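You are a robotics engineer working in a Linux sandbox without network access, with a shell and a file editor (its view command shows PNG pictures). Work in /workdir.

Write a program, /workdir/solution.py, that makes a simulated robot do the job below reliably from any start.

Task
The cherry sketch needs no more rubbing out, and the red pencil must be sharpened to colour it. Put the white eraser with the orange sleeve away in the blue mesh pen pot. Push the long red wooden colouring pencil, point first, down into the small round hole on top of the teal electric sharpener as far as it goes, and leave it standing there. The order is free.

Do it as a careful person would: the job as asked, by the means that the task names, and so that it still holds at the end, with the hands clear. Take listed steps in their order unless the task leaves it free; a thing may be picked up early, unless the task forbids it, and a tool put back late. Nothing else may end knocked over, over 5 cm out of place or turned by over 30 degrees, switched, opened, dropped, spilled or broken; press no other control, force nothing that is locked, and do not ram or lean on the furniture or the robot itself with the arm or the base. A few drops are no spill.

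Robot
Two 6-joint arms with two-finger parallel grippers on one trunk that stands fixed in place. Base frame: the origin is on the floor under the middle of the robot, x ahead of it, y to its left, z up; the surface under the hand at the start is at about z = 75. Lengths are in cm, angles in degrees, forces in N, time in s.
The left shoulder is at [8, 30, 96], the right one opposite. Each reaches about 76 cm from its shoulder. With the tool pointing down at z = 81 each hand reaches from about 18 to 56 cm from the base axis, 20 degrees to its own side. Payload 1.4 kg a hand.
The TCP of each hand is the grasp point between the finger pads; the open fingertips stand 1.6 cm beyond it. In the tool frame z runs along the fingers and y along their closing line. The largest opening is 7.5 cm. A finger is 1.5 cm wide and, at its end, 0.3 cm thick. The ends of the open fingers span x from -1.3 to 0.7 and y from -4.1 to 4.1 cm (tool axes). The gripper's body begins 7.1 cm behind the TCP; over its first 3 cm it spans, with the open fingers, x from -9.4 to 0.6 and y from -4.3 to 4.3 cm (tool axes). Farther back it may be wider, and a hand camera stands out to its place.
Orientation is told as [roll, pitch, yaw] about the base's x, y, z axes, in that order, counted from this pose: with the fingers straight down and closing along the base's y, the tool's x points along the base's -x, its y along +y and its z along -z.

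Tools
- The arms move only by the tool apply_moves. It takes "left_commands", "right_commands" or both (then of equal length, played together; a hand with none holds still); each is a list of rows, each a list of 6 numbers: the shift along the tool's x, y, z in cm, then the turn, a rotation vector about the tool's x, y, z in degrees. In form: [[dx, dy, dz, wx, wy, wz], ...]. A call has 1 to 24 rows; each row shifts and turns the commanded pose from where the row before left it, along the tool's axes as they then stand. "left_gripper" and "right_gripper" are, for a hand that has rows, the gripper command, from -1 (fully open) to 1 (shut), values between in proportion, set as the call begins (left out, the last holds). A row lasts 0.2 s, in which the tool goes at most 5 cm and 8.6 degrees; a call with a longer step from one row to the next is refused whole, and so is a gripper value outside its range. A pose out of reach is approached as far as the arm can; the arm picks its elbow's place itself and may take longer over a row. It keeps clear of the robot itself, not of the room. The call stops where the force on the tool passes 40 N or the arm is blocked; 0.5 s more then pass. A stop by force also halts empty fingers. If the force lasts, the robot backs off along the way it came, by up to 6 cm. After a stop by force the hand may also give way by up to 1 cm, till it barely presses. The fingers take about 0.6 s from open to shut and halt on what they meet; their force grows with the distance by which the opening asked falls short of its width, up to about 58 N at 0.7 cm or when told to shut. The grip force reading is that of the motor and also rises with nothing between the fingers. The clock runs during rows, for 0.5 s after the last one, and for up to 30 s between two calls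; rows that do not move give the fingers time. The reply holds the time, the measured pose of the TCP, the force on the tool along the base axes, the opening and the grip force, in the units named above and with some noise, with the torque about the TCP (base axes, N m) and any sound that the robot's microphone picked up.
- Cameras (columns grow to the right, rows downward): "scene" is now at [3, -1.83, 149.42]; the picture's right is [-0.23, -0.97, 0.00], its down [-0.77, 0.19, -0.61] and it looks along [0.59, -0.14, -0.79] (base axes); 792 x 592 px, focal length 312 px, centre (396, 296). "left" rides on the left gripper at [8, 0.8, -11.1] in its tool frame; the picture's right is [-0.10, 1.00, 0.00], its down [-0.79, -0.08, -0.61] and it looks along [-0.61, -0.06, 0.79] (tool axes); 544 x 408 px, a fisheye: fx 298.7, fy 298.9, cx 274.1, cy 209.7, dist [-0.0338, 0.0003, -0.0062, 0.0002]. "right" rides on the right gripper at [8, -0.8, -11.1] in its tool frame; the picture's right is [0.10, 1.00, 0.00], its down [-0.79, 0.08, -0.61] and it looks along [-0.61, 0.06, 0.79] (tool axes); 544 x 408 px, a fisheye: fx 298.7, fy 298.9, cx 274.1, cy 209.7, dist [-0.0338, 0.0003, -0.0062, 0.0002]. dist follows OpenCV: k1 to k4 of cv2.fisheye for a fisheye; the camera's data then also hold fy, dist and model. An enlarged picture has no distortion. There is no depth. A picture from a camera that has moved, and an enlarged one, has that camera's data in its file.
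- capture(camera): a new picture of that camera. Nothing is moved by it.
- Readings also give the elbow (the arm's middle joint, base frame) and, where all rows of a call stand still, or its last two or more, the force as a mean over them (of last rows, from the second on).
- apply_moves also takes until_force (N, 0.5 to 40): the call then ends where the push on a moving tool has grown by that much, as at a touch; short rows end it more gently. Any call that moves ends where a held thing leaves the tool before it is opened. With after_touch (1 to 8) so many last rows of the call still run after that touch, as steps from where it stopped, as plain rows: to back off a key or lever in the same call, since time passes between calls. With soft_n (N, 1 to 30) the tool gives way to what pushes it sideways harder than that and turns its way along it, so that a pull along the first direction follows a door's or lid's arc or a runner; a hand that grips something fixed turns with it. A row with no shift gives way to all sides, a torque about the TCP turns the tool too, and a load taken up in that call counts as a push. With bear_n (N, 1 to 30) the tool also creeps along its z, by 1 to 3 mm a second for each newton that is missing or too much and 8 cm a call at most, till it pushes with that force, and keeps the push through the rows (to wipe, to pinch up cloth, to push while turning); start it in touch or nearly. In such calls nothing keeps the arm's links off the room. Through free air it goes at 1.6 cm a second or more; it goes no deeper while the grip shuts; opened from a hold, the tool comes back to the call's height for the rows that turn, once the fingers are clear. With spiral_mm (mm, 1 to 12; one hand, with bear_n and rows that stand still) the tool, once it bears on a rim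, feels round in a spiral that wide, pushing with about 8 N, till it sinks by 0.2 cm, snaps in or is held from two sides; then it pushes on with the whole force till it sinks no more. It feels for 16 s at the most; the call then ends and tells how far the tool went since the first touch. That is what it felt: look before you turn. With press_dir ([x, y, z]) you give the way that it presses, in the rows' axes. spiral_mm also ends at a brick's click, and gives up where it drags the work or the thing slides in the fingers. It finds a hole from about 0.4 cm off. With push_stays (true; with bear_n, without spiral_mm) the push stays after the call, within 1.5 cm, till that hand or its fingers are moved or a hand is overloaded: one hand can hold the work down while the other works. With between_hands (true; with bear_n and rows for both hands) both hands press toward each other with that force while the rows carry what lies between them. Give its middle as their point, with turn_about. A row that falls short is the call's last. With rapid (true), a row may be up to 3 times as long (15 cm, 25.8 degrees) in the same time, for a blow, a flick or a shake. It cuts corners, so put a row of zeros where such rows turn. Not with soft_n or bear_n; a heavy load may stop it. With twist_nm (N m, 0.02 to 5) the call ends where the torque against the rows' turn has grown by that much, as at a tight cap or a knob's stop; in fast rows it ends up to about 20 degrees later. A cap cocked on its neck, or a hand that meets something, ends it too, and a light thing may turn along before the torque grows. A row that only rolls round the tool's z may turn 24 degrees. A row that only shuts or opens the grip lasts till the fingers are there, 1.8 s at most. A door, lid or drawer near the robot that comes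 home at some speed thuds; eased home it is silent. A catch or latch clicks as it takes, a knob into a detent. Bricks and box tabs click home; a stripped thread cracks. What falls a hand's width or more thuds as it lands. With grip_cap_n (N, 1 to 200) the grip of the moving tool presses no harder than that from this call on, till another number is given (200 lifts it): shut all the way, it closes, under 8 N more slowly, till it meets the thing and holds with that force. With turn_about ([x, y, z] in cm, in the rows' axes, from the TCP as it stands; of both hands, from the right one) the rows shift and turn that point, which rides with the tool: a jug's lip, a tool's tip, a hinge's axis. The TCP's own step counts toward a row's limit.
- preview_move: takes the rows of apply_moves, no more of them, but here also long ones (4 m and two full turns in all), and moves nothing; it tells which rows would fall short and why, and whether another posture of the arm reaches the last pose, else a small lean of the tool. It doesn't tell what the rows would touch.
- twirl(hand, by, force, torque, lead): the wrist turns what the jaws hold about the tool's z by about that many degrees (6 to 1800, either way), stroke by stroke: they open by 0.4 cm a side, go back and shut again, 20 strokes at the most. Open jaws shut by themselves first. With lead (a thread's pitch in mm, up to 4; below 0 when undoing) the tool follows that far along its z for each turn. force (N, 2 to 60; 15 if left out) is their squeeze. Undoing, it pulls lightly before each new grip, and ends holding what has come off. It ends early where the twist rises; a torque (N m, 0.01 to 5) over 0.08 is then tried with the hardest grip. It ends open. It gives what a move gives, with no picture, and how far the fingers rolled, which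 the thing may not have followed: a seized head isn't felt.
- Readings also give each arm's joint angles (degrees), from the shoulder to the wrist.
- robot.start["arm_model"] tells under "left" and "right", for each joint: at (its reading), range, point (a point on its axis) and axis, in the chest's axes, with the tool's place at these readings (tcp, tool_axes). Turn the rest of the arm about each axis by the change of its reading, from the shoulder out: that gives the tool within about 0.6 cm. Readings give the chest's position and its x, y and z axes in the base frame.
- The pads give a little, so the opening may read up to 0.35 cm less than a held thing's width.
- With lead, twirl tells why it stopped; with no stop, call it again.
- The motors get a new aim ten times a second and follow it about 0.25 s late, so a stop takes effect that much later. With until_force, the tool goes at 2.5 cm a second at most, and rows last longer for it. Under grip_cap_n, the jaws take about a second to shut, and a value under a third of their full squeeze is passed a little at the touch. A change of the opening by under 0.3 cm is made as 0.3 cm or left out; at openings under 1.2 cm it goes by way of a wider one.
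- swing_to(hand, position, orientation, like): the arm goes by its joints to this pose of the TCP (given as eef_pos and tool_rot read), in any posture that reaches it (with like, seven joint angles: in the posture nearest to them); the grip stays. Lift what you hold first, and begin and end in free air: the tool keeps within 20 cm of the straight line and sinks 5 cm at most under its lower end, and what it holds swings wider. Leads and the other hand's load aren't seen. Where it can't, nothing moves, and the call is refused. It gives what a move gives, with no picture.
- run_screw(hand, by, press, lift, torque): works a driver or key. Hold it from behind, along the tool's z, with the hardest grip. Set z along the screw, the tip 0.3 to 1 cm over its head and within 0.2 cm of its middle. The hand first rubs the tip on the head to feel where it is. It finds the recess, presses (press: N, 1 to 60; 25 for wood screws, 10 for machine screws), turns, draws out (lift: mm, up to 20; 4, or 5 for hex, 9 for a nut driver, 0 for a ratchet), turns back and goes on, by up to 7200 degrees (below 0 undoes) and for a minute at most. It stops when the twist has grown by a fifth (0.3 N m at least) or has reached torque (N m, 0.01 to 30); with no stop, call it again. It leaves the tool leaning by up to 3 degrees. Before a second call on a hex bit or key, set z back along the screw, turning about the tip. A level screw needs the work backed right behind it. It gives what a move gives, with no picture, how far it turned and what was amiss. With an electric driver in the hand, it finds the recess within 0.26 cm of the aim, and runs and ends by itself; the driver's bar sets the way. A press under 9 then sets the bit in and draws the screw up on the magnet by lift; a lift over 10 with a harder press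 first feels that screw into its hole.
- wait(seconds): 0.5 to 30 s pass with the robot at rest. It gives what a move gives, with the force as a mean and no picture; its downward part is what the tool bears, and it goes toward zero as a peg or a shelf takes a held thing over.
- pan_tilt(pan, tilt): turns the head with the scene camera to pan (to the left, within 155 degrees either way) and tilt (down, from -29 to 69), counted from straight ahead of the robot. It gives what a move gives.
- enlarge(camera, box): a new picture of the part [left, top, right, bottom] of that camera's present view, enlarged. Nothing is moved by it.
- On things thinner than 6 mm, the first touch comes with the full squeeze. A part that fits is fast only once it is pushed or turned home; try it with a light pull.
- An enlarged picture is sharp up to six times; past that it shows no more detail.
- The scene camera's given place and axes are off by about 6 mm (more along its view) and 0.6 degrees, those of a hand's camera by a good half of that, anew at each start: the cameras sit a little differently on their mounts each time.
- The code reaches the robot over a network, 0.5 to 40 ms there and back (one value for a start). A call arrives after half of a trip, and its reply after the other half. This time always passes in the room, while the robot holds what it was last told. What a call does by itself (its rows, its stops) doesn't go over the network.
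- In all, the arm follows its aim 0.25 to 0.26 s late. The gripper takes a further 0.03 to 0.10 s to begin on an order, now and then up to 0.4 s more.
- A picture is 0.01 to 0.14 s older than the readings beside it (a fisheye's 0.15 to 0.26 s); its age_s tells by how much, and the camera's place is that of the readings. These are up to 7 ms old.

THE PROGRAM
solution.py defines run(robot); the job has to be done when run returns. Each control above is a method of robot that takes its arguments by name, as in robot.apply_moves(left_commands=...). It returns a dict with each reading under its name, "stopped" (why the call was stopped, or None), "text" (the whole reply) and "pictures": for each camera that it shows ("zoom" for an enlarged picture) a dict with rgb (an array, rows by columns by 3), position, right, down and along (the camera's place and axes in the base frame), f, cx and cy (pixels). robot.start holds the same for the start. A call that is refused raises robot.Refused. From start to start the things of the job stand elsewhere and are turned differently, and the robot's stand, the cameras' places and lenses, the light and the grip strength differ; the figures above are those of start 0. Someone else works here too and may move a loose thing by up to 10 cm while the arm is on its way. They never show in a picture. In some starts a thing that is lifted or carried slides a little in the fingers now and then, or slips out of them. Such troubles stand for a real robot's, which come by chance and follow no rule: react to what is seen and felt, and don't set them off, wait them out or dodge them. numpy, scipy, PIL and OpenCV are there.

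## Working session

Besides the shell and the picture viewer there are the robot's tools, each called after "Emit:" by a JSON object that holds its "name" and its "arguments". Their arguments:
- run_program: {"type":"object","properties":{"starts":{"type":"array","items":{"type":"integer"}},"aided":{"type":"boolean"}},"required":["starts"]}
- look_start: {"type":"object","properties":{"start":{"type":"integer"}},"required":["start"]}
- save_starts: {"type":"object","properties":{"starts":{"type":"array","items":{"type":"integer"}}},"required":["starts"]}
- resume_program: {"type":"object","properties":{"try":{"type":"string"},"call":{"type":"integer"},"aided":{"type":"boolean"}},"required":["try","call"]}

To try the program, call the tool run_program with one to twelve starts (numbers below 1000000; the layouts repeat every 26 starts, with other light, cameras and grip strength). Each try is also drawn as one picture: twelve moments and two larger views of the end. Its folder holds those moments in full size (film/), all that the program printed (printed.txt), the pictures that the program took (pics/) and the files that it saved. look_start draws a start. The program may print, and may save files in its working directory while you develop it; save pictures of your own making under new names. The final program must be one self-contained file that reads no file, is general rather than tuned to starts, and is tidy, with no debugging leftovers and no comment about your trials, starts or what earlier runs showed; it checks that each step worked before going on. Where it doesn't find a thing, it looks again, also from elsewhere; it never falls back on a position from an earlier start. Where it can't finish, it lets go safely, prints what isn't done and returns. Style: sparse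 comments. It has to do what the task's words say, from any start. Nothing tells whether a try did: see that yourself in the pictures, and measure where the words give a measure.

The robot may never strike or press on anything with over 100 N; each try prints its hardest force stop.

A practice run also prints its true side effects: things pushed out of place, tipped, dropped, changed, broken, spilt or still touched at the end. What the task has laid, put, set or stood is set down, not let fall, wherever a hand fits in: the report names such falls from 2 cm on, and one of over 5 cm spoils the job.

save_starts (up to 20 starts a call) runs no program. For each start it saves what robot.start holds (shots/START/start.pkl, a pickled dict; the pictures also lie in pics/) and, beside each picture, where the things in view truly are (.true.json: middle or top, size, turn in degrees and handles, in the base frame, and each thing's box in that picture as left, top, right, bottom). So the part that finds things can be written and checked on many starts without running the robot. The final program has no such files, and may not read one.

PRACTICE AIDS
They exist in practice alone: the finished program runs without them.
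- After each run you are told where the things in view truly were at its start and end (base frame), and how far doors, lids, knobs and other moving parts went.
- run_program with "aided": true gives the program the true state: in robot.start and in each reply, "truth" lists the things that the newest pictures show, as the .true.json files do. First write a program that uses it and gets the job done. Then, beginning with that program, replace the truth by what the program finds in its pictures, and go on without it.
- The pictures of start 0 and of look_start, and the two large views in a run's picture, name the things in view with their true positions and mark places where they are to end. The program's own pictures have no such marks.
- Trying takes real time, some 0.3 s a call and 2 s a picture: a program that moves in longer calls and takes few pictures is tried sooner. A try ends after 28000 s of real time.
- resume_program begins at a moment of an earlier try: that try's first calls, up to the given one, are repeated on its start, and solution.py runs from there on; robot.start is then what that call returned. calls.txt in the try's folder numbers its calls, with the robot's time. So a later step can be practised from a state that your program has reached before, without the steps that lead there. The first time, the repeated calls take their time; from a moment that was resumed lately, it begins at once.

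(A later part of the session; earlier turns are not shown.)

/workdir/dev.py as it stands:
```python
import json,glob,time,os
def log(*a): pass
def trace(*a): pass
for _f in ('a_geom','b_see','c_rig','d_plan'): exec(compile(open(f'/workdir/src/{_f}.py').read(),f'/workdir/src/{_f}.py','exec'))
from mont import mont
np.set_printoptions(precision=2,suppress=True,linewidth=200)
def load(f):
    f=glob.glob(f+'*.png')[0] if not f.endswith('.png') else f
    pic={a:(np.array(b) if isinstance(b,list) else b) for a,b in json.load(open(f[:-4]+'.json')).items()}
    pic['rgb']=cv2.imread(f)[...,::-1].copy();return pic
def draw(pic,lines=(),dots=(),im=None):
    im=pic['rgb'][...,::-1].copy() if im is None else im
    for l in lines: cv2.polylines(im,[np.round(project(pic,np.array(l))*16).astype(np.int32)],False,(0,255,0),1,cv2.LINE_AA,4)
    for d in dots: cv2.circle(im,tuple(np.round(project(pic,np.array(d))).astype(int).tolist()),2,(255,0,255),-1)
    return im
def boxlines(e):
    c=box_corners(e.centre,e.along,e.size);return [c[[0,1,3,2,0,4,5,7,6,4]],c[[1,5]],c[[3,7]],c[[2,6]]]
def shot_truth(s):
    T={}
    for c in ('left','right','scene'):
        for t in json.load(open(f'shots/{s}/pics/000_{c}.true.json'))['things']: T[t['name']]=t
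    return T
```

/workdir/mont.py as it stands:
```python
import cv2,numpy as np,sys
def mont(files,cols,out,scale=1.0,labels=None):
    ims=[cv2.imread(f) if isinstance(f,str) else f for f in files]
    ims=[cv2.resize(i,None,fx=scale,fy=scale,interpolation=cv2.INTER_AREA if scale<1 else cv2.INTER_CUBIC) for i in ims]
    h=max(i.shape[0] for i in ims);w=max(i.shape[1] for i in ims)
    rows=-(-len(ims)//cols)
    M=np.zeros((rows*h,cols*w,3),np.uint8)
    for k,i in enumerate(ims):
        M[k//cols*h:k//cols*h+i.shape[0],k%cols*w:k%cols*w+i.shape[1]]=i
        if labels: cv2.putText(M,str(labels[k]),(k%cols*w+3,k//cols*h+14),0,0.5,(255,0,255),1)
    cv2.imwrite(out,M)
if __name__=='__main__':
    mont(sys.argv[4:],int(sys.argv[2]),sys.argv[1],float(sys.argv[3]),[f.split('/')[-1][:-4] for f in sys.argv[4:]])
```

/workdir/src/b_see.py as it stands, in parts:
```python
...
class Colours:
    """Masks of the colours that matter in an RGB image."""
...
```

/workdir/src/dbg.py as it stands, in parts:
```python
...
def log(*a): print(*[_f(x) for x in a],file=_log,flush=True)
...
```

```bash
cd /workdir && cat > lg.sh <<'E'
#!/bin/bash
# lg.sh run [from to] : log without moves
grep -n -v '^     mv\|^search\|^front\|^orange\|^scene stands None' /workdir/runs/$1/log.txt | sed 's/  */ /g' | cut -c1-190 | sed -n "${2:-1},${3:-40}p"
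E
chmod +x lg.sh; for s in 41 42 43 46; do echo == $s; ./lg.sh 008_start$s 1 14; done; grep -h front runs/008_*/log.txt | uniq | tr '\n' ' '
```

```text
== 41
9: eraser? [56.22 7.80 75.60] [56.92 7.86 76.03]@6 edge 0.35
10: eraser? [51.86 0.97 75.60] [51.60 -0.23 75.54]@-128 1.02
13:grasp right 1.47 [51.26 -0.66 76.73] 20.00 5.50 6.00
15: sight eraser [51.84 0.62 75.57]@-125 0.54
16:TROUBLE the eraser is no longer where it was
23: eraser? [56.28 7.80 75.60] [57.00 7.85 76.04]@5 edge 0.35
24: eraser? [51.86 0.97 75.60] [51.60 -0.23 75.54]@-128 1.02
27:grasp right 1.47 [51.27 -0.66 76.73] 20.00 5.50 6.00
29: sight eraser [51.83 0.61 75.58]@-126 0.54
30:TROUBLE the eraser is no longer where it was
37: eraser? [56.30 7.80 75.60] [56.99 7.85 76.08]@6 edge 0.35
38: eraser? [51.86 0.97 75.60] [51.60 -0.23 75.54]@-128 1.02
41:grasp right 1.47 [51.27 -0.66 76.73] 20.00 5.50 6.00
43: sight eraser [51.85 0.56 75.58]@-125 0.54
== 42
9: eraser? [54.50 8.00 75.60] [55.04 8.01 76.04]@6 edge 0.33
10: eraser? [58.86 0.45 75.60] [58.35 -0.74 75.57]@-135 1.02
13:grasp right 9.88 [57.51 -0.94 77.33] 32.83 5.50 10.00
15: sight eraser [57.71 -1.04 75.52]@-138 0.66
16:grasp right 10.11 [56.86 -1.20 77.33] 32.83 5.50 3.00
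18: sight eraser [57.74 -0.82 75.51]@-139 0.67
23: lower: off 0.66
26:TROUBLE the fingers missed the eraser
33: eraser? [54.15 8.00 75.60] [55.06 8.01 76.05]@7 edge 0.35
34: eraser? [58.88 0.69 75.60] [58.31 -0.50 75.59]@-137 1.02
37:grasp right 9.22 [57.50 -0.80 77.33] 32.83 5.50 10.00
39: sight eraser [57.73 -0.83 75.52]@-138 0.63
40:TROUBLE the eraser is no longer where it was
47: eraser? [54.20 8.00 75.60] [55.13 8.02 76.06]@6 edge 0.35
== 43
9: eraser? [58.10 -0.80 75.60] [58.25 -0.90 76.05]@0 edge 0.41
10: eraser? [64.12 -8.86 75.60] [64.91 -7.86 75.55]@92 1.02
13:grasp right 9.02 [64.49 -8.95 77.22] 46.68 5.50 6.00
16: sight eraser [64.56 -12.91 75.53]@85 0.60
17:TROUBLE the eraser is no longer where it was
24: eraser? [58.06 -0.80 75.60] [58.24 -0.70 76.01]@0 edge 0.41
25: eraser? [64.12 -8.84 75.60] [64.83 -7.84 75.57]@93 1.02
28:grasp right 9.60 [64.44 -8.94 77.22] 46.68 5.50 6.00
32: sight eraser [64.51 -12.62 75.54]@90 0.66
33:TROUBLE the eraser has been moved
36:TROUBLE the right arm was stopped: stopped in row 20 (right hand): the arm was blocked; the commanded pose is now the measured one
42: eraser? [58.10 -0.80 75.60] [58.25 -0.90 76.05]@0 edge 0.41
43: eraser? [64.12 -8.85 75.60] [64.84 -7.85 75.57]@92 1.02
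46:grasp right 9.37 [64.44 -8.94 77.22] 46.68 5.50 6.00
== 46
9: eraser? [58.26 3.00 75.60] [58.55 3.05 76.03]@4 edge 0.39
10: eraser? [64.27 -13.62 75.60] [62.91 -13.25 75.51]@136 0.98
13:grasp right 4.43 [62.06 -12.67 76.64] 40.00 5.50 6.00
15: sight eraser [64.21 -12.67 75.70]@133 0.85
16:grasp right 9.53 [63.32 -11.97 76.59] 45.00 5.50 3.00
18:TROUBLE the eraser is no longer where it was
25: eraser? [58.43 3.00 75.60] [58.74 3.02 76.04]@4 edge 0.40
26: eraser? [76.01 -16.15 75.60] [76.16 -17.15 75.60]@-69 0.23
27: eraser? [64.29 -13.66 75.60] [62.87 -13.27 75.53]@138 0.98
30:grasp right 4.21 [62.01 -12.71 76.64] 40.00 5.50 6.00
32: sight eraser [64.18 -12.75 75.68]@133 0.63
33:TROUBLE the eraser is no longer where it was
40: eraser? [58.30 3.00 75.60] [58.36 3.03 76.04]@4 edge 0.39
41: eraser? [64.27 -13.62 75.60] [62.87 -13.26 75.55]@137 0.98
front 41.30 front 41.75 front 40.85 front 36.05 front 41.45 
```

```bash
cd /workdir && f(){ ls runs/008_start$1/pics/*_$2.png | grep -v /000_ | sed -n "$3p"; }; cat > t5.py <<'E'
from dev import *
import sys
out=[]
for f in sys.argv[1:]:
    p=load(f);c=Colours(p['rgb']);im=p['rgb'][...,::-1].copy();m=im.copy();m[c.orange]=(255,0,255);m[c.red&~c.orange]=(255,255,0);out+=[im,m]
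mont(out,4,'v/a.png',.85)
E
python3 t5.py $(f 41 right 1) $(f 42 right 1) $(f 43 right 1) $(f 46 right 1) $(f 46 right 2) $(f 42 right 2)
```

```text
(no output)
```

View /workdir/v/a.png

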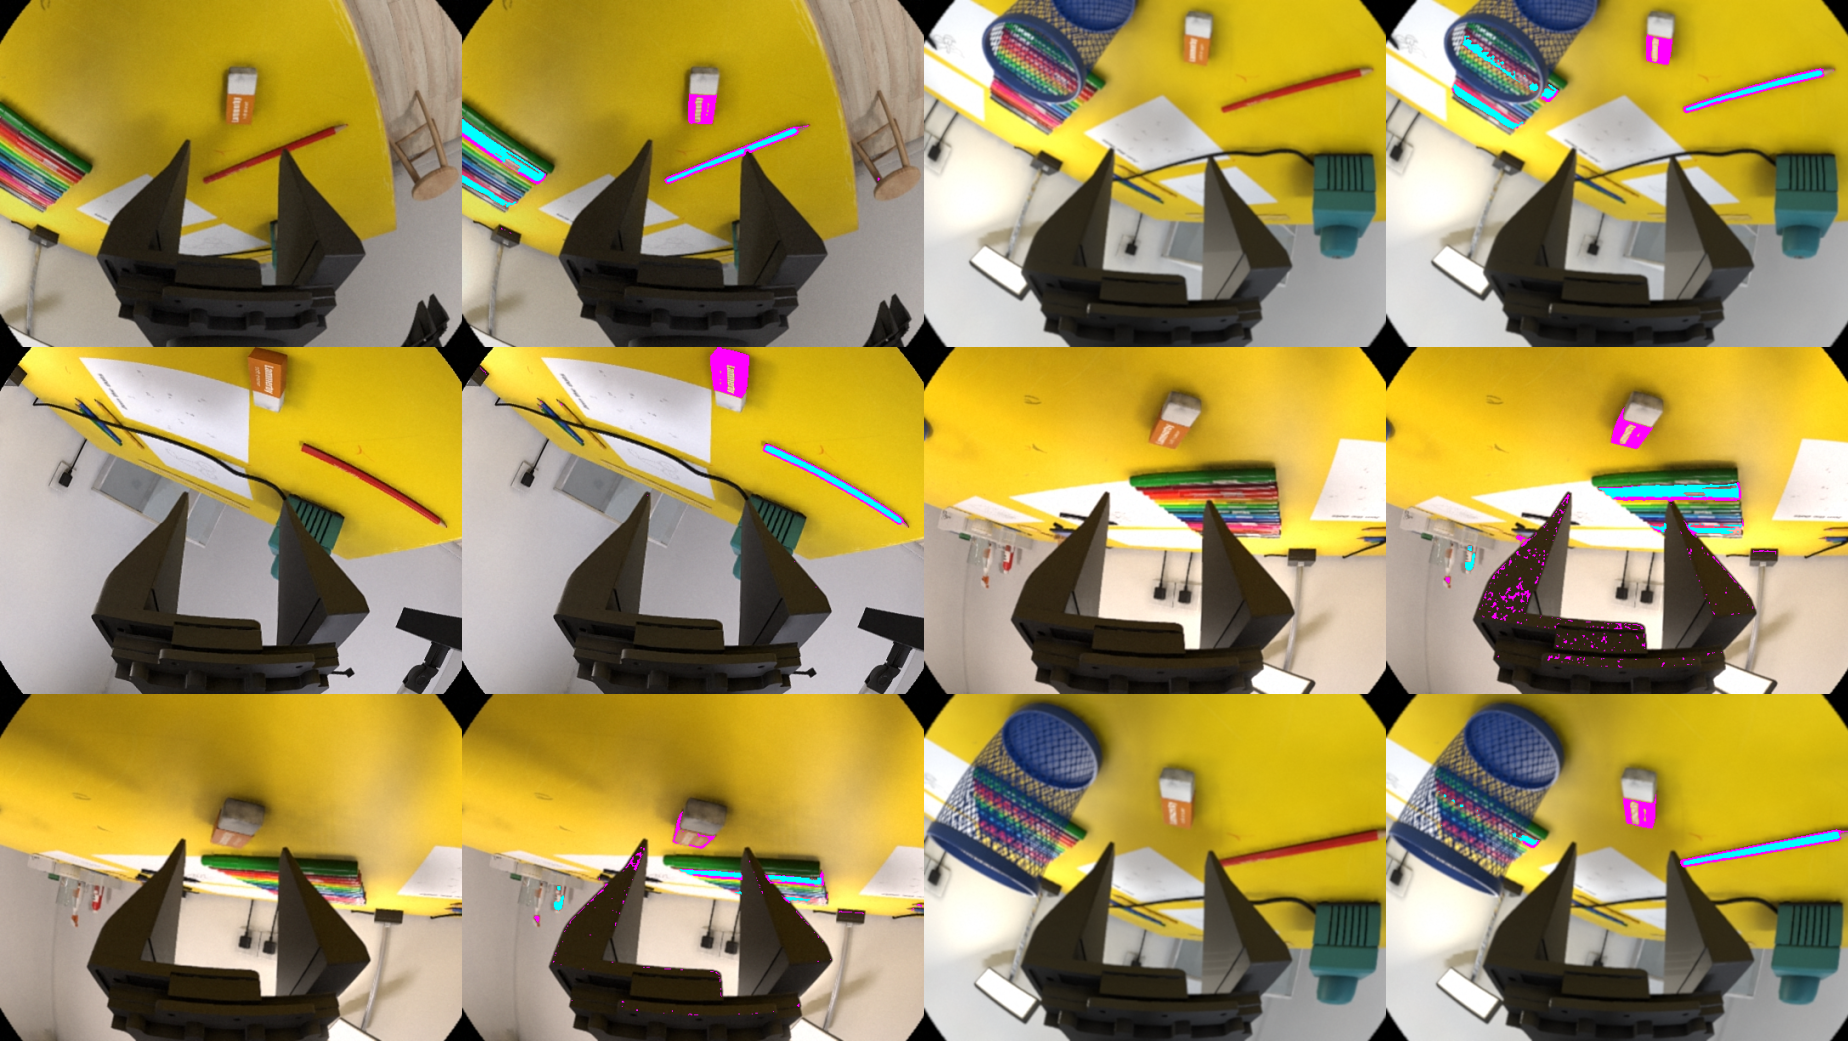

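```bash
cd /workdir && mv_(){ sed -n "$2,$3p" runs/008_start$1/log.txt | sed 's/  */ /g' | cut -c1-170; }; echo 43; mv_ 43 13 18;  mv_ 43 33 37; echo 42; mv_ 42 19 25; echo 44; n=$(grep -n -m1 "came down" runs/008_start44/log.txt | cut -d: -f1); mv_ 44 $((n-17)) $n; echo 46;  n=$(grep -n -m1 "missed the pencil" runs/008_start46/log.txt | cut -d: -f1); mv_ 46 $((n-14)) $n; n=$(grep -n -m1 "does not show" runs/008_start46/log.txt | cut -d: -f1); mv_ 46 $((n-8)) $n; echo 41;  n=$(grep -n -m1 "did not go" runs/008_start41/log.txt | cut -d: -f1); mv_ 41 $((n-10)) $n
```

```text
43
grasp right 9.02 [64.49 -8.95 77.22] 46.68 5.50 6.00
 mv r 21.60 at [64.75 -9.14 84.72] err [0.26 -0.19 1.50] 1.40 F [-4.9, -0.9, 1.7] w 5.49 
 mv r 22.70 at [64.40 -9.16 82.42] err [0.17 -0.40 0.69] 0.80 F [-10.1, -2.1, 0.0] w 5.49 
 sight eraser [64.56 -12.91 75.53]@85 0.60
TROUBLE the eraser is no longer where it was
 mv r 25.60 at [64.38 -8.98 87.58] err [0.15 -0.22 -0.15] 0.60 F [4.5, 0.9, 0.9] w 5.49 
TROUBLE the eraser has been moved
 mv r 46.80 at [63.86 -8.96 86.74] err [-0.72 -0.39 -2.17] 2.90 F [6.3, 1.6, -1.9] w 5.49 
 mv r 51.90 at [36.35 -45.83 92.97] err [0.00 0.00 0.00] 0.00 F [-3.0, 1.2, -3.7] w 5.49 stopped in row 20 (right hand): the arm was blocked; the commanded pose is now th
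TROUBLE the right arm was stopped: stopped in row 20 (right hand): the arm was blocked; the commanded pose is now the measured one
 mv r 53.40 at [36.29 -45.84 93.90] err [-0.31 0.43 -0.11] 0.90 F [-2.9, 1.3, -2.6] w 5.49 ['stops so far: 1'] 
42
 mv r 25.40 at [56.91 -1.11 79.73] err [0.15 -0.19 0.40] 0.40 F [-5.5, -4.5, 1.3] w 5.50 
 mv r 26.70 at [56.94 -1.08 78.21] err [0.18 -0.16 0.48] 0.40 F [-4.0, -3.8, 0.6] w 5.50 
 mv r 27.80 at [57.19 -0.90 78.00] err [0.43 0.02 0.97] 0.80 F [0.7, 0.8, 2.5] w 5.50 
 mv r 28.70 at [57.06 -0.99 77.99] err [0.30 -0.07 0.17] 0.50 F [-0.1, -0.9, -0.3] w 5.50 
 lower: off 0.66
 mv r 30.40 at [56.95 -1.16 77.70] err [0.19 -0.24 -0.12] 0.10 F [0.5, -0.1, 0.7] w 0.00 
 mv r 32.10 at [57.14 -1.46 78.01] err [0.38 -0.54 0.19] 0.70 F [-0.9, -0.9, -0.1] w 5.47 
44
scene stands None
 pencil? ([41.23 3.00 75.40 56.82 3.18 75.40] 0.65 15.55 [1.00 -0.50])
search pencil [56.00 -6.00 75.00] [48.08 3.08 75.40]@-179
 mv r 72.30 at [36.51 -46.21 93.81] err [-0.09 0.06 -0.20] 0.60 F [2.5, -0.1, 0.0] w 3.59 
grasp right 3.23 [42.86 3.02 76.68] 35.00 3.60 6.00
 mv r 76.80 at [42.94 3.25 83.55] err [0.08 0.23 0.87] 0.80 F [0.6, 0.6, 2.4] w 3.59 
 sight pencil ([42.47 6.13 75.40 56.72 5.79 75.40] 0.65 13.35 [1.00 1.00])
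grasp right 3.65 [44.10 6.09 76.68] 35.00 3.60 3.00
 mv r 78.60 at [44.22 6.02 80.18] err [0.12 -0.07 0.50] 1.00 F [-3.6, -4.7, 0.7] w 3.59 
 sight pencil ([41.83 5.60 75.40 48.12 5.37 75.40] 0.65 5.95 [1.00 -0.09])
 mv r 79.80 at [43.40 5.57 78.81] err [0.06 -0.04 0.13] 0.30 F [1.1, 1.2, 1.7] w 3.59 
 mv r 81.10 at [43.56 5.81 77.99] err [0.22 0.20 0.83] 0.90 F [0.5, 0.0, 1.4] w 3.59 
 mv r 82.20 at [43.54 5.77 77.89] err [0.20 0.16 1.44] 0.90 F [-0.8, -1.1, 4.7] w 3.59 
 mv r 83.40 at [43.55 5.75 77.81] err [0.21 0.14 2.06] 0.90 F [-1.2, -0.9, 6.2] w 3.59 
 mv r 84.50 at [43.55 5.78 77.75] err [0.21 0.17 2.70] 1.00 F [-6.7, -6.7, 10.4] w 3.55 
 mv r 85.60 at [43.57 5.63 78.01] err [0.23 0.02 0.09] 0.80 F [-1.0, -1.6, -0.5] w 3.59 
 lower: off 1.33
TROUBLE the fingers came down on something
46
grasp right 2.35 [48.55 3.03 76.72] 25.00 3.60 6.00
 mv r 138.60 at [48.33 3.19 82.94] err [-0.22 0.16 0.22] 0.50 F [-4.1, -4.3, -0.2] w 3.60 
 sight pencil ([46.87 4.89 75.40 64.57 4.48 75.40] 0.65 14.15 [1.00 1.00])
grasp right 2.72 [48.74 4.85 76.72] 25.00 3.60 3.00
 mv r 140.10 at [48.85 4.86 80.10] err [0.11 0.01 0.38] 0.80 F [-3.0, -3.6, 0.9] w 3.60 
 sight pencil ([46.78 4.70 75.40 55.12 4.47 75.40] 0.65 7.75 [1.00 0.00])
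 mv r 141.20 at [48.44 4.56 78.55] err [-0.10 -0.07 -0.17] 0.60 F [2.1, 1.7, -0.1] w 3.60 
 mv r 142.50 at [48.59 4.72 78.02] err [0.05 0.09 0.52] 0.90 F [-1.3, -2.0, 1.5] w 3.60 
 mv r 143.70 at [48.68 4.81 77.61] err [0.14 0.18 0.81] 1.20 F [-1.4, -1.2, 2.0] w 3.60 
 mv r 144.80 at [48.67 4.81 77.42] err [0.13 0.18 1.32] 1.10 F [-1.8, -2.2, 4.5] w 3.59 
 mv r 145.90 at [48.44 4.61 77.68] err [-0.10 -0.02 -0.21] 0.50 F [-3.9, -3.8, 0.7] w 3.60 
 lower: off 0.96
 mv r 147.40 at [48.95 4.82 78.57] err [0.41 0.19 0.68] 1.20 F [0.0, 0.1, 1.1] w 0.00 
 mv r 148.90 at [48.66 4.65 78.33] err [0.12 0.02 0.44] 0.50 F [-4.4, -5.0, 0.7] w 3.60 
TROUBLE the fingers missed the pencil
 mv l 174.90 at [36.38 46.27 93.95] err [-0.22 0.00 -0.06] 0.40 F [1.5, 0.4, -0.3] w 4.50 
 mv r 180.40 at [56.20 -10.67 84.14] err [0.20 -0.03 0.87] 1.10 F [-0.2, 0.9, 1.7] w 0.59 true [56.2, -5.2, 84.5] 15.0 118 inhand [ 1.12 -0. 0.71]
 mv l 186.80 at [51.39 -0.61 89.71] err [0.10 0.12 0.49] 0.40 F [0.7, 0.4, 0.7] w 4.50 
 sight offered ([56.19 0.01 85.04 56.30 -11.43 78.25] 0.65 9.90 [0.05 0.00]) 3.35 9.71
 sight offered ([56.21 -8.89 83.89 56.20 -0.60 84.37] 0.45 4.40 [0.00 -0.46]) 0.85 9.52
 sight offered ([56.24 -4.48 81.73 56.25 -8.81 81.30] 0.75 1.70 [0.12 0.00]) 1.78 5.42
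 mv l 188.30 at [51.39 -0.62 89.70] err [0.10 0.11 0.48] 0.40 F [0.7, 2.1, 1.3] w 4.50 
 mv l 190.40 at [46.71 1.87 91.45] err [0.28 0.06 -0.19] 0.50 F [3.4, -1.8, -0.5] w 4.50 
TROUBLE the pencil does not show in the other hand
41
 upright [60.37 31.01 86.80] [46.11 -3.31 102.85] [46.96 -2.46 102.81] 3.03 ([59.43 29.26 89.67 59.38 29.28 97.07] 0.75 7.35 [1.00 0.00])
align [0.09 0.23 1.06] [-0.00 -0.02 -1.00] 1.40
 mv l 173.40 at [59.10 28.39 96.38] err [-0.12 0.02 -0.10] 0.40 F [2.3, 0.8, 0.0] w 0.67 true [59.1, 28.6, 95.6] -31.0 179 inhand [-0.92 0.16 -0.31]
 mv l 174.70 at [59.16 28.27 95.46] err [-0.06 -0.10 0.58] 0.50 F [1.0, 0.9, 1.4] w 0.67 true [59.2, 28.5, 94.7] -32.0 179 inhand [-0.95 0.2 -0.31]
 mv l 176.10 at [59.04 28.27 94.34] err [-0.18 -0.10 1.06] 0.50 F [0.1, 0.8, 4.1] w 0.67 true [59.0, 28.4, 93.6] -32.0 178 inhand [-0.96 0.07 -0.32]
 mv l 177.20 at [59.27 28.14 94.34] err [0.05 -0.23 2.04] 1.80 F [0.2, 1.7, 6.4] w 0.67 true [59.2, 28.3, 93.7] -32.0 177 inhand [-1.02 0.07 -0.43]
 mv l 178.40 at [59.64 27.99 94.37] err [0.42 -0.38 3.05] 3.70 F [-1.9, 0.8, 7.5] w 0.63 true [59.6, 28.1, 93.8] -33.0 175 inhand [-1.1 0.04 -0.43]
 mv l 179.70 at [58.89 28.27 94.52] err [-0.33 -0.10 -0.25] 0.60 F [-3.2, -0.8, -1.8] w 0.63 true [58.8, 28.5, 93.8] -32.0 179 inhand [-0.92 0.13 -0.41]
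 lower: off 1.76
 mv l 182.10 at [59.13 28.31 100.81] err [-0.09 -0.06 -0.96] 1.10 F [-0.2, -0.1, -1.7] w 0.63 true [59.1, 28.5, 100.0] -32.0 179 inhand [-0.9 0.14 -0.29]
TROUBLE the pencil did not go into the hole
```

```bash
cd /workdir && for s in 41 42 43 44 45 46; do echo == $s; grep -A1 "w 0\.[5-7][0-9] *$\|w 1\.[6-9][0-9] *$" runs/008_start$s/log.txt | grep inhand | sed 's/  */ /g; s/err.* w / w /' | cut -c1-120 | head -4; grep "lower: off" runs/008_start$s/log.txt | tr -d '\n' | sed 's/  *lower: off//g'; echo;  grep "sight offered" runs/008_start$s/log.txt | head -2 | cut -c1-120; done; f(){ ls runs/008_start$1/pics/*_$2.png | grep -v /000_ | sed -n "$3p"; }; python3 mont.py v/a.png 4 .85 $(f 44 right 4) $(f 44 right 5) $(f 46 right 9) $(f 46 left 1)
```

```text
== 41
 mv r 130.90 at [47.89 8.55 79.81]  w 0.67 true [53.1, 7.7, 77.5] -90.0 89 inhand [ 1.17 -0.98 0.44]
 mv r 228.40 at [47.03 -3.14 80.26]  w 0.67 true [48.0, 0.5, 78.4] 167.0 89 inhand [ 0.87 -0.24 0.37]
 0.76 1.76 -0.45 0.39 -0.53
  sight offered ([55.58 -5.14 79.04 55.73 7.80 87.00] 0.75 14.35 [0.00 -0.11]) 0.96 12.22
  sight offered ([55.58 -5.62 78.96 55.73 7.50 87.03] 0.75 14.70 [1.00 -0.50]) 0.19 11.90
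== 42
 mv r 145.40 at [48.96 7.33 79.72]  w 0.61 true [53.0, 7.7, 78.0] -90.0 89 inhand [ 1.07 0.39 -0.22]
 0.66 0.20 -0.27
  sight offered ([51.71 -4.77 78.89 52.04 9.13 85.97] 0.75 14.95 [0.72 -0.50]) 0.82 12.69
  sight offered ([51.69 -4.65 79.08 52.01 9.07 86.06] 0.70 15.05 [0.98 -0.50]) 0.12 12.74
== 43
 -0.76 -0.26
  sight offered ([52.27 -9.11 86.65 61.37 -0.09 97.75] 0.70 15.60 [1.00 -0.50]) 2.23 15.61
  sight offered ([52.14 -9.24 86.47 61.40 -0.06 97.68] 0.70 15.60 [0.18 -0.50]) 0.03 15.72
== 44
 mv r 35.60 at [50.77 -7.73 79.92]  w 1.79 true [51.2, -9.1, 78.2] -56.0 3 inhand [1.76 0.31 0.34]
 0.53 1.33 1.28 1.35 1.38 1.33 1.34
== 45
 mv r 36.90 at [46.80 -12.30 79.51]  w 1.79 true [47.3, -11.7, 78.6] 173.0 2 inhand [-0.2 0.66 -0.16]
 mv r 77.30 at [43.38 -3.54 79.71]  w 0.66 true [47.9, -2.5, 78.3] -90.0 88 inhand [0.02 0.99 0.03]
 -0.22 -0.22 0.08
  sight offered ([48.14 -11.89 82.90 55.01 2.37 89.76] 0.75 14.00 [0.86 -0.48]) 1.12 13.68
  sight offered ([48.20 -11.58 82.86 55.25 3.04 89.93] 0.75 14.50 [0.76 -0.50]) 0.18 14.57
== 46
 mv r 171.80 at [47.24 3.88 79.91]  w 0.66 true [52.7, 2.6, 77.6] -90.0 88 inhand [ 0.54 -1.27 0.76]
 mv r 235.30 at [47.19 -1.23 80.23]  w 0.68 true [51.5, -2.1, 78.3] -84.0 89 inhand [ 0.35 -0.96 0.52]
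 mv r 297.50 at [47.18 -6.41 80.16]  w 0.60 true [51.5, -7.2, 78.4] -87.0 89 inhand [ 0.31 -0.83 0.36]
 mv r 363.30 at [47.20 -1.34 81.22]  w 0.60 true [52.0, -2.3, 79.1] -87.0 89 inhand [-0.1 -1. 0.8]
 0.96 0.69 0.65 0.44 0.15 0.34 0.24 0.51 0.43 0.33 0.40
  sight offered ([56.19 0.01 85.04 56.30 -11.43 78.25] 0.65 9.90 [0.05 0.00]) 3.35 9.71
  sight offered ([56.21 -8.89 83.89 56.20 -0.60 84.37] 0.45 4.40 [0.00 -0.46]) 0.85 9.52
```

View /workdir/v/a.png

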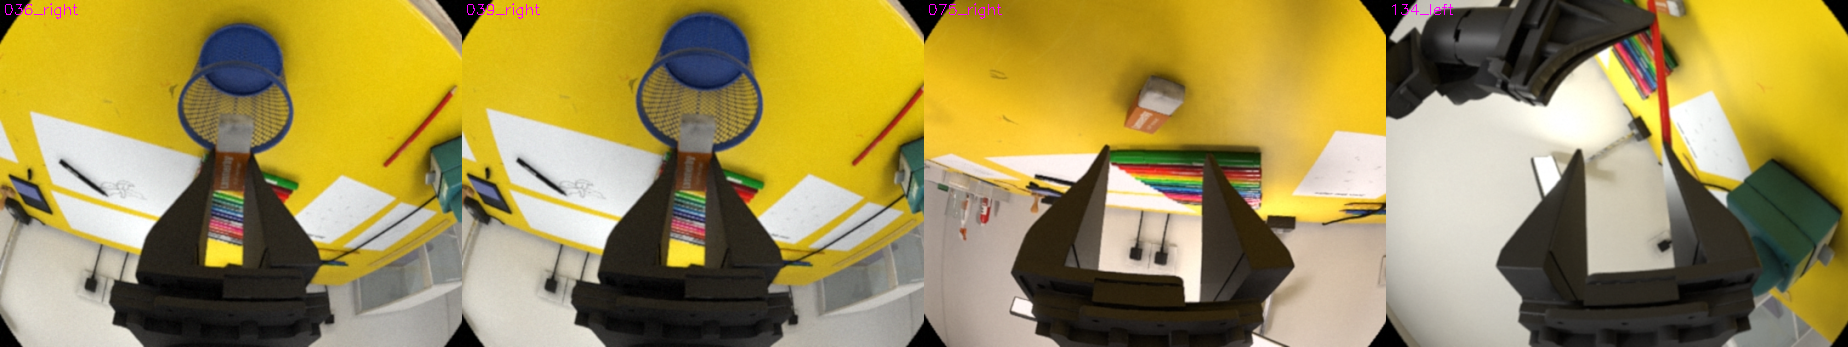

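```bash
cd /workdir && wc -l src/*.py && cat build.sh && cat src/a_geom.py && cat src/dbg.py
```

```text
  217 src/a_geom.py
  369 src/b_see.py
  201 src/c_rig.py
  191 src/d_plan.py
   20 src/dbg.py
  434 src/e_job.py
 1432 total
#!/bin/bash
cd /workdir
if [ "$1" = final ]; then cat src/a_geom.py src/b_see.py src/c_rig.py src/d_plan.py src/e_job.py | grep -v '#DBG' > solution.py
else cat src/a_geom.py src/b_see.py src/c_rig.py src/dbg.py src/d_plan.py src/e_job.py > solution.py; fi
python3 -c "import ast;ast.parse(open('solution.py').read())"; wc -l solution.py
"""Puts the eraser in the pen pot and stands the red pencil in the sharpener.

Lengths are in cm. A pose is a pair (TCP position, matrix whose columns are the tool's axes).
"""
from collections import namedtuple

import cv2
import numpy as np
from scipy.optimize import least_squares
from scipy.spatial import cKDTree
from scipy.spatial.distance import cdist
from scipy.spatial.transform import Rotation

SIDE = {"left": 1, "right": -1}
OTHER = {"left": "right", "right": "left"}
UP = np.array([0.0, 0.0, 1.0])
FLAT = np.array([1.0, 1.0, 0.0])
DESK = 75.0
FINGERTIP = np.array([0.0, 0.0, 1.6])
FULL_OPENING = 7.5

PENCIL_LENGTH, PENCIL_CONE = 17.1, 1.7
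PENCIL_SIZE = (PENCIL_LENGTH, 0.75, 0.75)
ERASER_SIZE, ERASER_ON_EDGE, SLEEVE_LENGTH = (5.0, 2.1, 1.2), (5.0, 1.2, 2.1), 3.2
POT_RADIUS, POT_RIM, POT_HEIGHT = 4.0, 0.4, 9.8
FUNNEL_RADIUS, SHARPENER_HEIGHT, BORE_DEPTH = 1.0, 11.8, 3.8

# A pencil or an eraser; "along" runs toward the pencil's point or the eraser's bare end.
Bar = namedtuple("Bar", "centre along size down", defaults=[-UP])
Sharpener = namedtuple("Sharpener", "mouth facing")


class Trouble(Exception):
    """A step did not work and has to be tried anew."""


# ---------------------------------------------------------------- geometry

def unit(v):
    v = np.asarray(v, float)
    return v / np.linalg.norm(v, axis=-1, keepdims=True)


def norm(v):
    return np.linalg.norm(v, axis=-1)


def heading(degrees):
    a = np.radians(degrees)
    return np.stack([np.cos(a), np.sin(a), np.zeros_like(a)], -1)


def turn(axis, degrees):
    return Rotation.from_rotvec(np.asarray(axis) * np.radians(degrees)[..., None]).as_matrix()


def turn_between(a, b):
    return Rotation.align_vectors([b], [a])[0].as_matrix()


def angle(a, b):
    return np.degrees(np.arccos(np.clip(np.sum(unit(a) * unit(b), -1), -1, 1)))


def turn_size(a, b):
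    return np.degrees(Rotation.from_matrix(a.T @ b).magnitude())


def axes(x, z):
    x, z = np.broadcast_arrays(x, unit(z))
    x = unit(x - z * np.sum(x * z, -1, keepdims=True))
    return np.stack([x, np.cross(z, x), z], -1)


def leaning(camera_side, lean):
    """Tool axes with a level closing line, the fingers leaning away from the camera's side."""
    a = np.radians(lean)[..., None]
    return axes(camera_side * np.cos(a) - UP * np.sin(a), -UP * np.cos(a) - camera_side * np.sin(a))


def grid(*values):
    return [g.ravel() for g in np.meshgrid(*values, indexing="ij")]


def carried(axes_, vectors):
    return np.einsum("...ij,...j->...i", axes_, vectors)


def placed(bar, p, r):
    return Bar(p + r @ bar.centre, r @ bar.along, bar.size, r @ bar.down)


def in_hand(bar, p, r):
    return placed(bar, -r.T @ p, r.T)


def pose_for(held, centre, along, down):
    """The tool pose that puts a held bar at the given place."""
    r = axes(down, along) @ axes(held.down, held.along).T
    return centre - r @ held.centre, r


def point_of(bar):
    return bar.centre + bar.along * bar.size[0] / 2


def segment_distance(points, a, b):
    share = np.clip((points - a) @ (b - a) / ((b - a) @ (b - a)), 0, 1)
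    return norm(points - a - share[..., None] * (b - a))


# ---------------------------------------------------------------- arm model

X, Y, Z = np.eye(3)
JOINT_LOW = np.array([-145.0, -88, 2, -88, -88, -118])
JOINT_HIGH = np.array([145.0, 118, 175, 88, 88, 118])
UPPER_ARM, FOREARM, WRIST_LINK = 26.4, np.array([-6.0, 0, 24.5]), 7.4
WRIST_TO_TCP = np.array([4.4, 0, 16.63])
LINK_RADII = np.array([6.0, 4.5, 4, 4, 4.5, 4, 4])
FINGER_BALLS = 64


def shoulder(hand):
    return np.array([6.0, 30.0 * SIDE[hand], 96.0])


def chain(hand, q):
    """The TCP pose at joint angles q, and the centres of balls that cover the arm's links."""
    r = turn(Z, q[..., 0])
    root = shoulder(hand) + 2 * r[..., 0]
    r = r @ turn(Y, q[..., 1])
    elbow = root + UPPER_ARM * r[..., 2]
    r = r @ turn(Y, q[..., 2])
    pitch = elbow + r @ FOREARM
    r = r @ turn(Y, q[..., 3])
    wrist = pitch + WRIST_LINK * r[..., 2]
    balls = [elbow + (pitch - elbow) * t for t in (0, 0.25, 0.5, 0.75, 1)] + [wrist, wrist - 6 * r[..., 0]]
    r = r @ turn(X, q[..., 4]) @ turn(Z, q[..., 5])
    return wrist + r @ WRIST_TO_TCP, r, np.stack(balls, -2)


def joints(hand, p, r):
    """Joint angles for poses, and the degrees to spare before a limit or the stretched elbow."""
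    w = p - r @ WRIST_TO_TCP - shoulder(hand)
    yaw = np.degrees(np.arctan2(w[..., 1], w[..., 0]))
    m = turn(Z, -yaw) @ r
    pitch = (np.arctan2(m[..., 0, 2], m[..., 2, 2]) + 1) % (2 * np.pi) - 1
    out = np.hypot(w[..., 0], w[..., 1]) - 2 - WRIST_LINK * np.sin(pitch)
    high = w[..., 2] - WRIST_LINK * np.cos(pitch)
    fore = norm(FOREARM)
    cos = (out ** 2 + high ** 2 - UPPER_ARM ** 2 - fore ** 2) / (2 * UPPER_ARM * fore)
    bend = np.arccos(np.clip(cos, -1, 1))
    lift = np.arctan2(out, high) - np.arctan2(fore * np.sin(bend), UPPER_ARM + fore * np.cos(bend))
    elbow = bend + np.arctan2(-FOREARM[0], FOREARM[2])
    rest = [lift, elbow, pitch - lift - elbow, -np.arcsin(np.clip(m[..., 1, 2], -1, 1)),
            np.arctan2(m[..., 1, 0], m[..., 1, 1])]
    q = np.stack([yaw, *np.degrees(rest)], -1)
    spare = np.minimum(q - JOINT_LOW, JOINT_HIGH - q).min(-1)
    spare = np.minimum(spare, 78 - np.abs(q[..., 4]))
    return q, np.minimum(spare, 0.6 * (np.degrees(bend) - 10))


def camera_place(hand):
    return np.array([8.0, 0.8 * SIDE[hand], -11.1])


def hand_balls(hand, opening):
    """Rows of x, y, z and radius in the tool frame. The first FINGER_BALLS rows are the fingers."""
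    balls = []
    for depth in (0.2, 1, 2, 3, 4, 5, 6, 7.5):
        radius = min(0.15 + 0.025 * depth + 0.02 * depth ** 2, 1.35)
        back = -0.7 - 0.85 * depth if depth < 7 else -9.4
        balls += [[x, side * (opening / 2 + radius), FINGERTIP[2] - depth, radius]
                  for x in np.linspace(0.6 - radius, back + radius, 4) for side in (-1, 1)]
    balls += [[x, y, -8.6, 1.8] for x in (-8, -4.4, -0.8) for y in (-3, 0, 3)]
    balls += [[-4.4, 0, z, 3.2] for z in (-11.5, -14.5)]
    balls += [[x, 0.4 * SIDE[hand], -12.2, 0.8] for x in (0, 2, 4, 6)]
    return np.array(balls + [[8.5, 0.8 * SIDE[hand], -11.8, 1.5]])


def bar_balls(bar):
    radius = max(bar.size[1:]) / 2 + 0.05
    steps = np.linspace(-1, 1, int(bar.size[0])) * (bar.size[0] / 2 - 0.7 * radius)
    return np.c_[bar.centre + np.outer(steps, bar.along), np.full(len(steps), radius)]


def tool_balls(hand, p, r, opening, held=None):
    """Centres and radii of the balls of hand and load in the base frame."""
    balls = hand_balls(hand, opening)
    if held:
        balls = np.vstack([balls, bar_balls(held)])
    return p[..., None, :] + balls[:, :3] @ np.swapaxes(r, -1, -2), balls[:, 3]


def arm_balls(hand, q, opening, held=None):
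    p, r, links = chain(hand, q)
    centres, radii = tool_balls(hand, p, r, opening, held)
    return np.concatenate([centres, links], -2), np.concatenate([radii, LINK_RADII])


def ball_gap(a, b):
    return (cdist(a[0], b[0]) - a[1][:, None] - b[1]).min()


def sight_gap(eye, targets, centres, radii):
    """How far the balls keep from the lines of sight."""
    return np.min([(segment_distance(centres, eye, target) - radii).min(-1) for target in targets], 0)


def outside(*excess):
    """Distance to a solid, given how far a point lies beyond each of its faces."""
    e = np.stack(excess, -1)
    return norm(np.maximum(e, 0)) + np.minimum(e.max(-1), 0)


def drum_distance(points, centre, radius, height):
    return outside(norm((points - centre) * FLAT) - radius, points[..., 2] - DESK - height)
import time as _t
_log=open('log.txt','w')
np.set_printoptions(precision=2,suppress=True,linewidth=400)
def _f(x):
    if isinstance(x,(float,np.floating)): return '%.2f'%x
    if isinstance(x,np.ndarray): return '['+' '.join('%.2f'%v for v in x.ravel())+']'
    if isinstance(x,Bar): return _f(x.centre)+'@%.0f'%np.degrees(np.arctan2(x.along[1],x.along[0]))+(' edge' if x.size[2]>2 else '')
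    if isinstance(x,tuple): return '('+' '.join(_f(v) for v in x)+')'
    return str(x)
def log(*a): print(*[_f(x) for x in a],file=_log,flush=True)
def truth(readings,n):
    t=[t for t in readings.get('truth',[]) if t['name']==n];return t[0] if t else None
def trace(arm,reply,options):
    p,r=arm.pose;pc,rc=arm.aim
    extra=[l for l in reply['text'].split('\n') if not l.startswith(('left','right','chest','head pan','clock'))]
    o=''
    if arm.held:
        t=truth(reply,'blunt colouring pencil' if arm.held.size[0]>9 else 'eraser')
        if t: o=f"true {t['centre']} {t['yaw']} {t['tilt']} inhand {r.T@(np.array(t['centre'])-p)-arm.held.centre}"
    log('     mv',arm.name[0],reply['clock'],'at',p,'err',p-pc,round(turn_size(r,rc),1),'F',reply[arm.name+'_force'],'w',arm.width,reply['stopped'] or '',extra or '',o)
```

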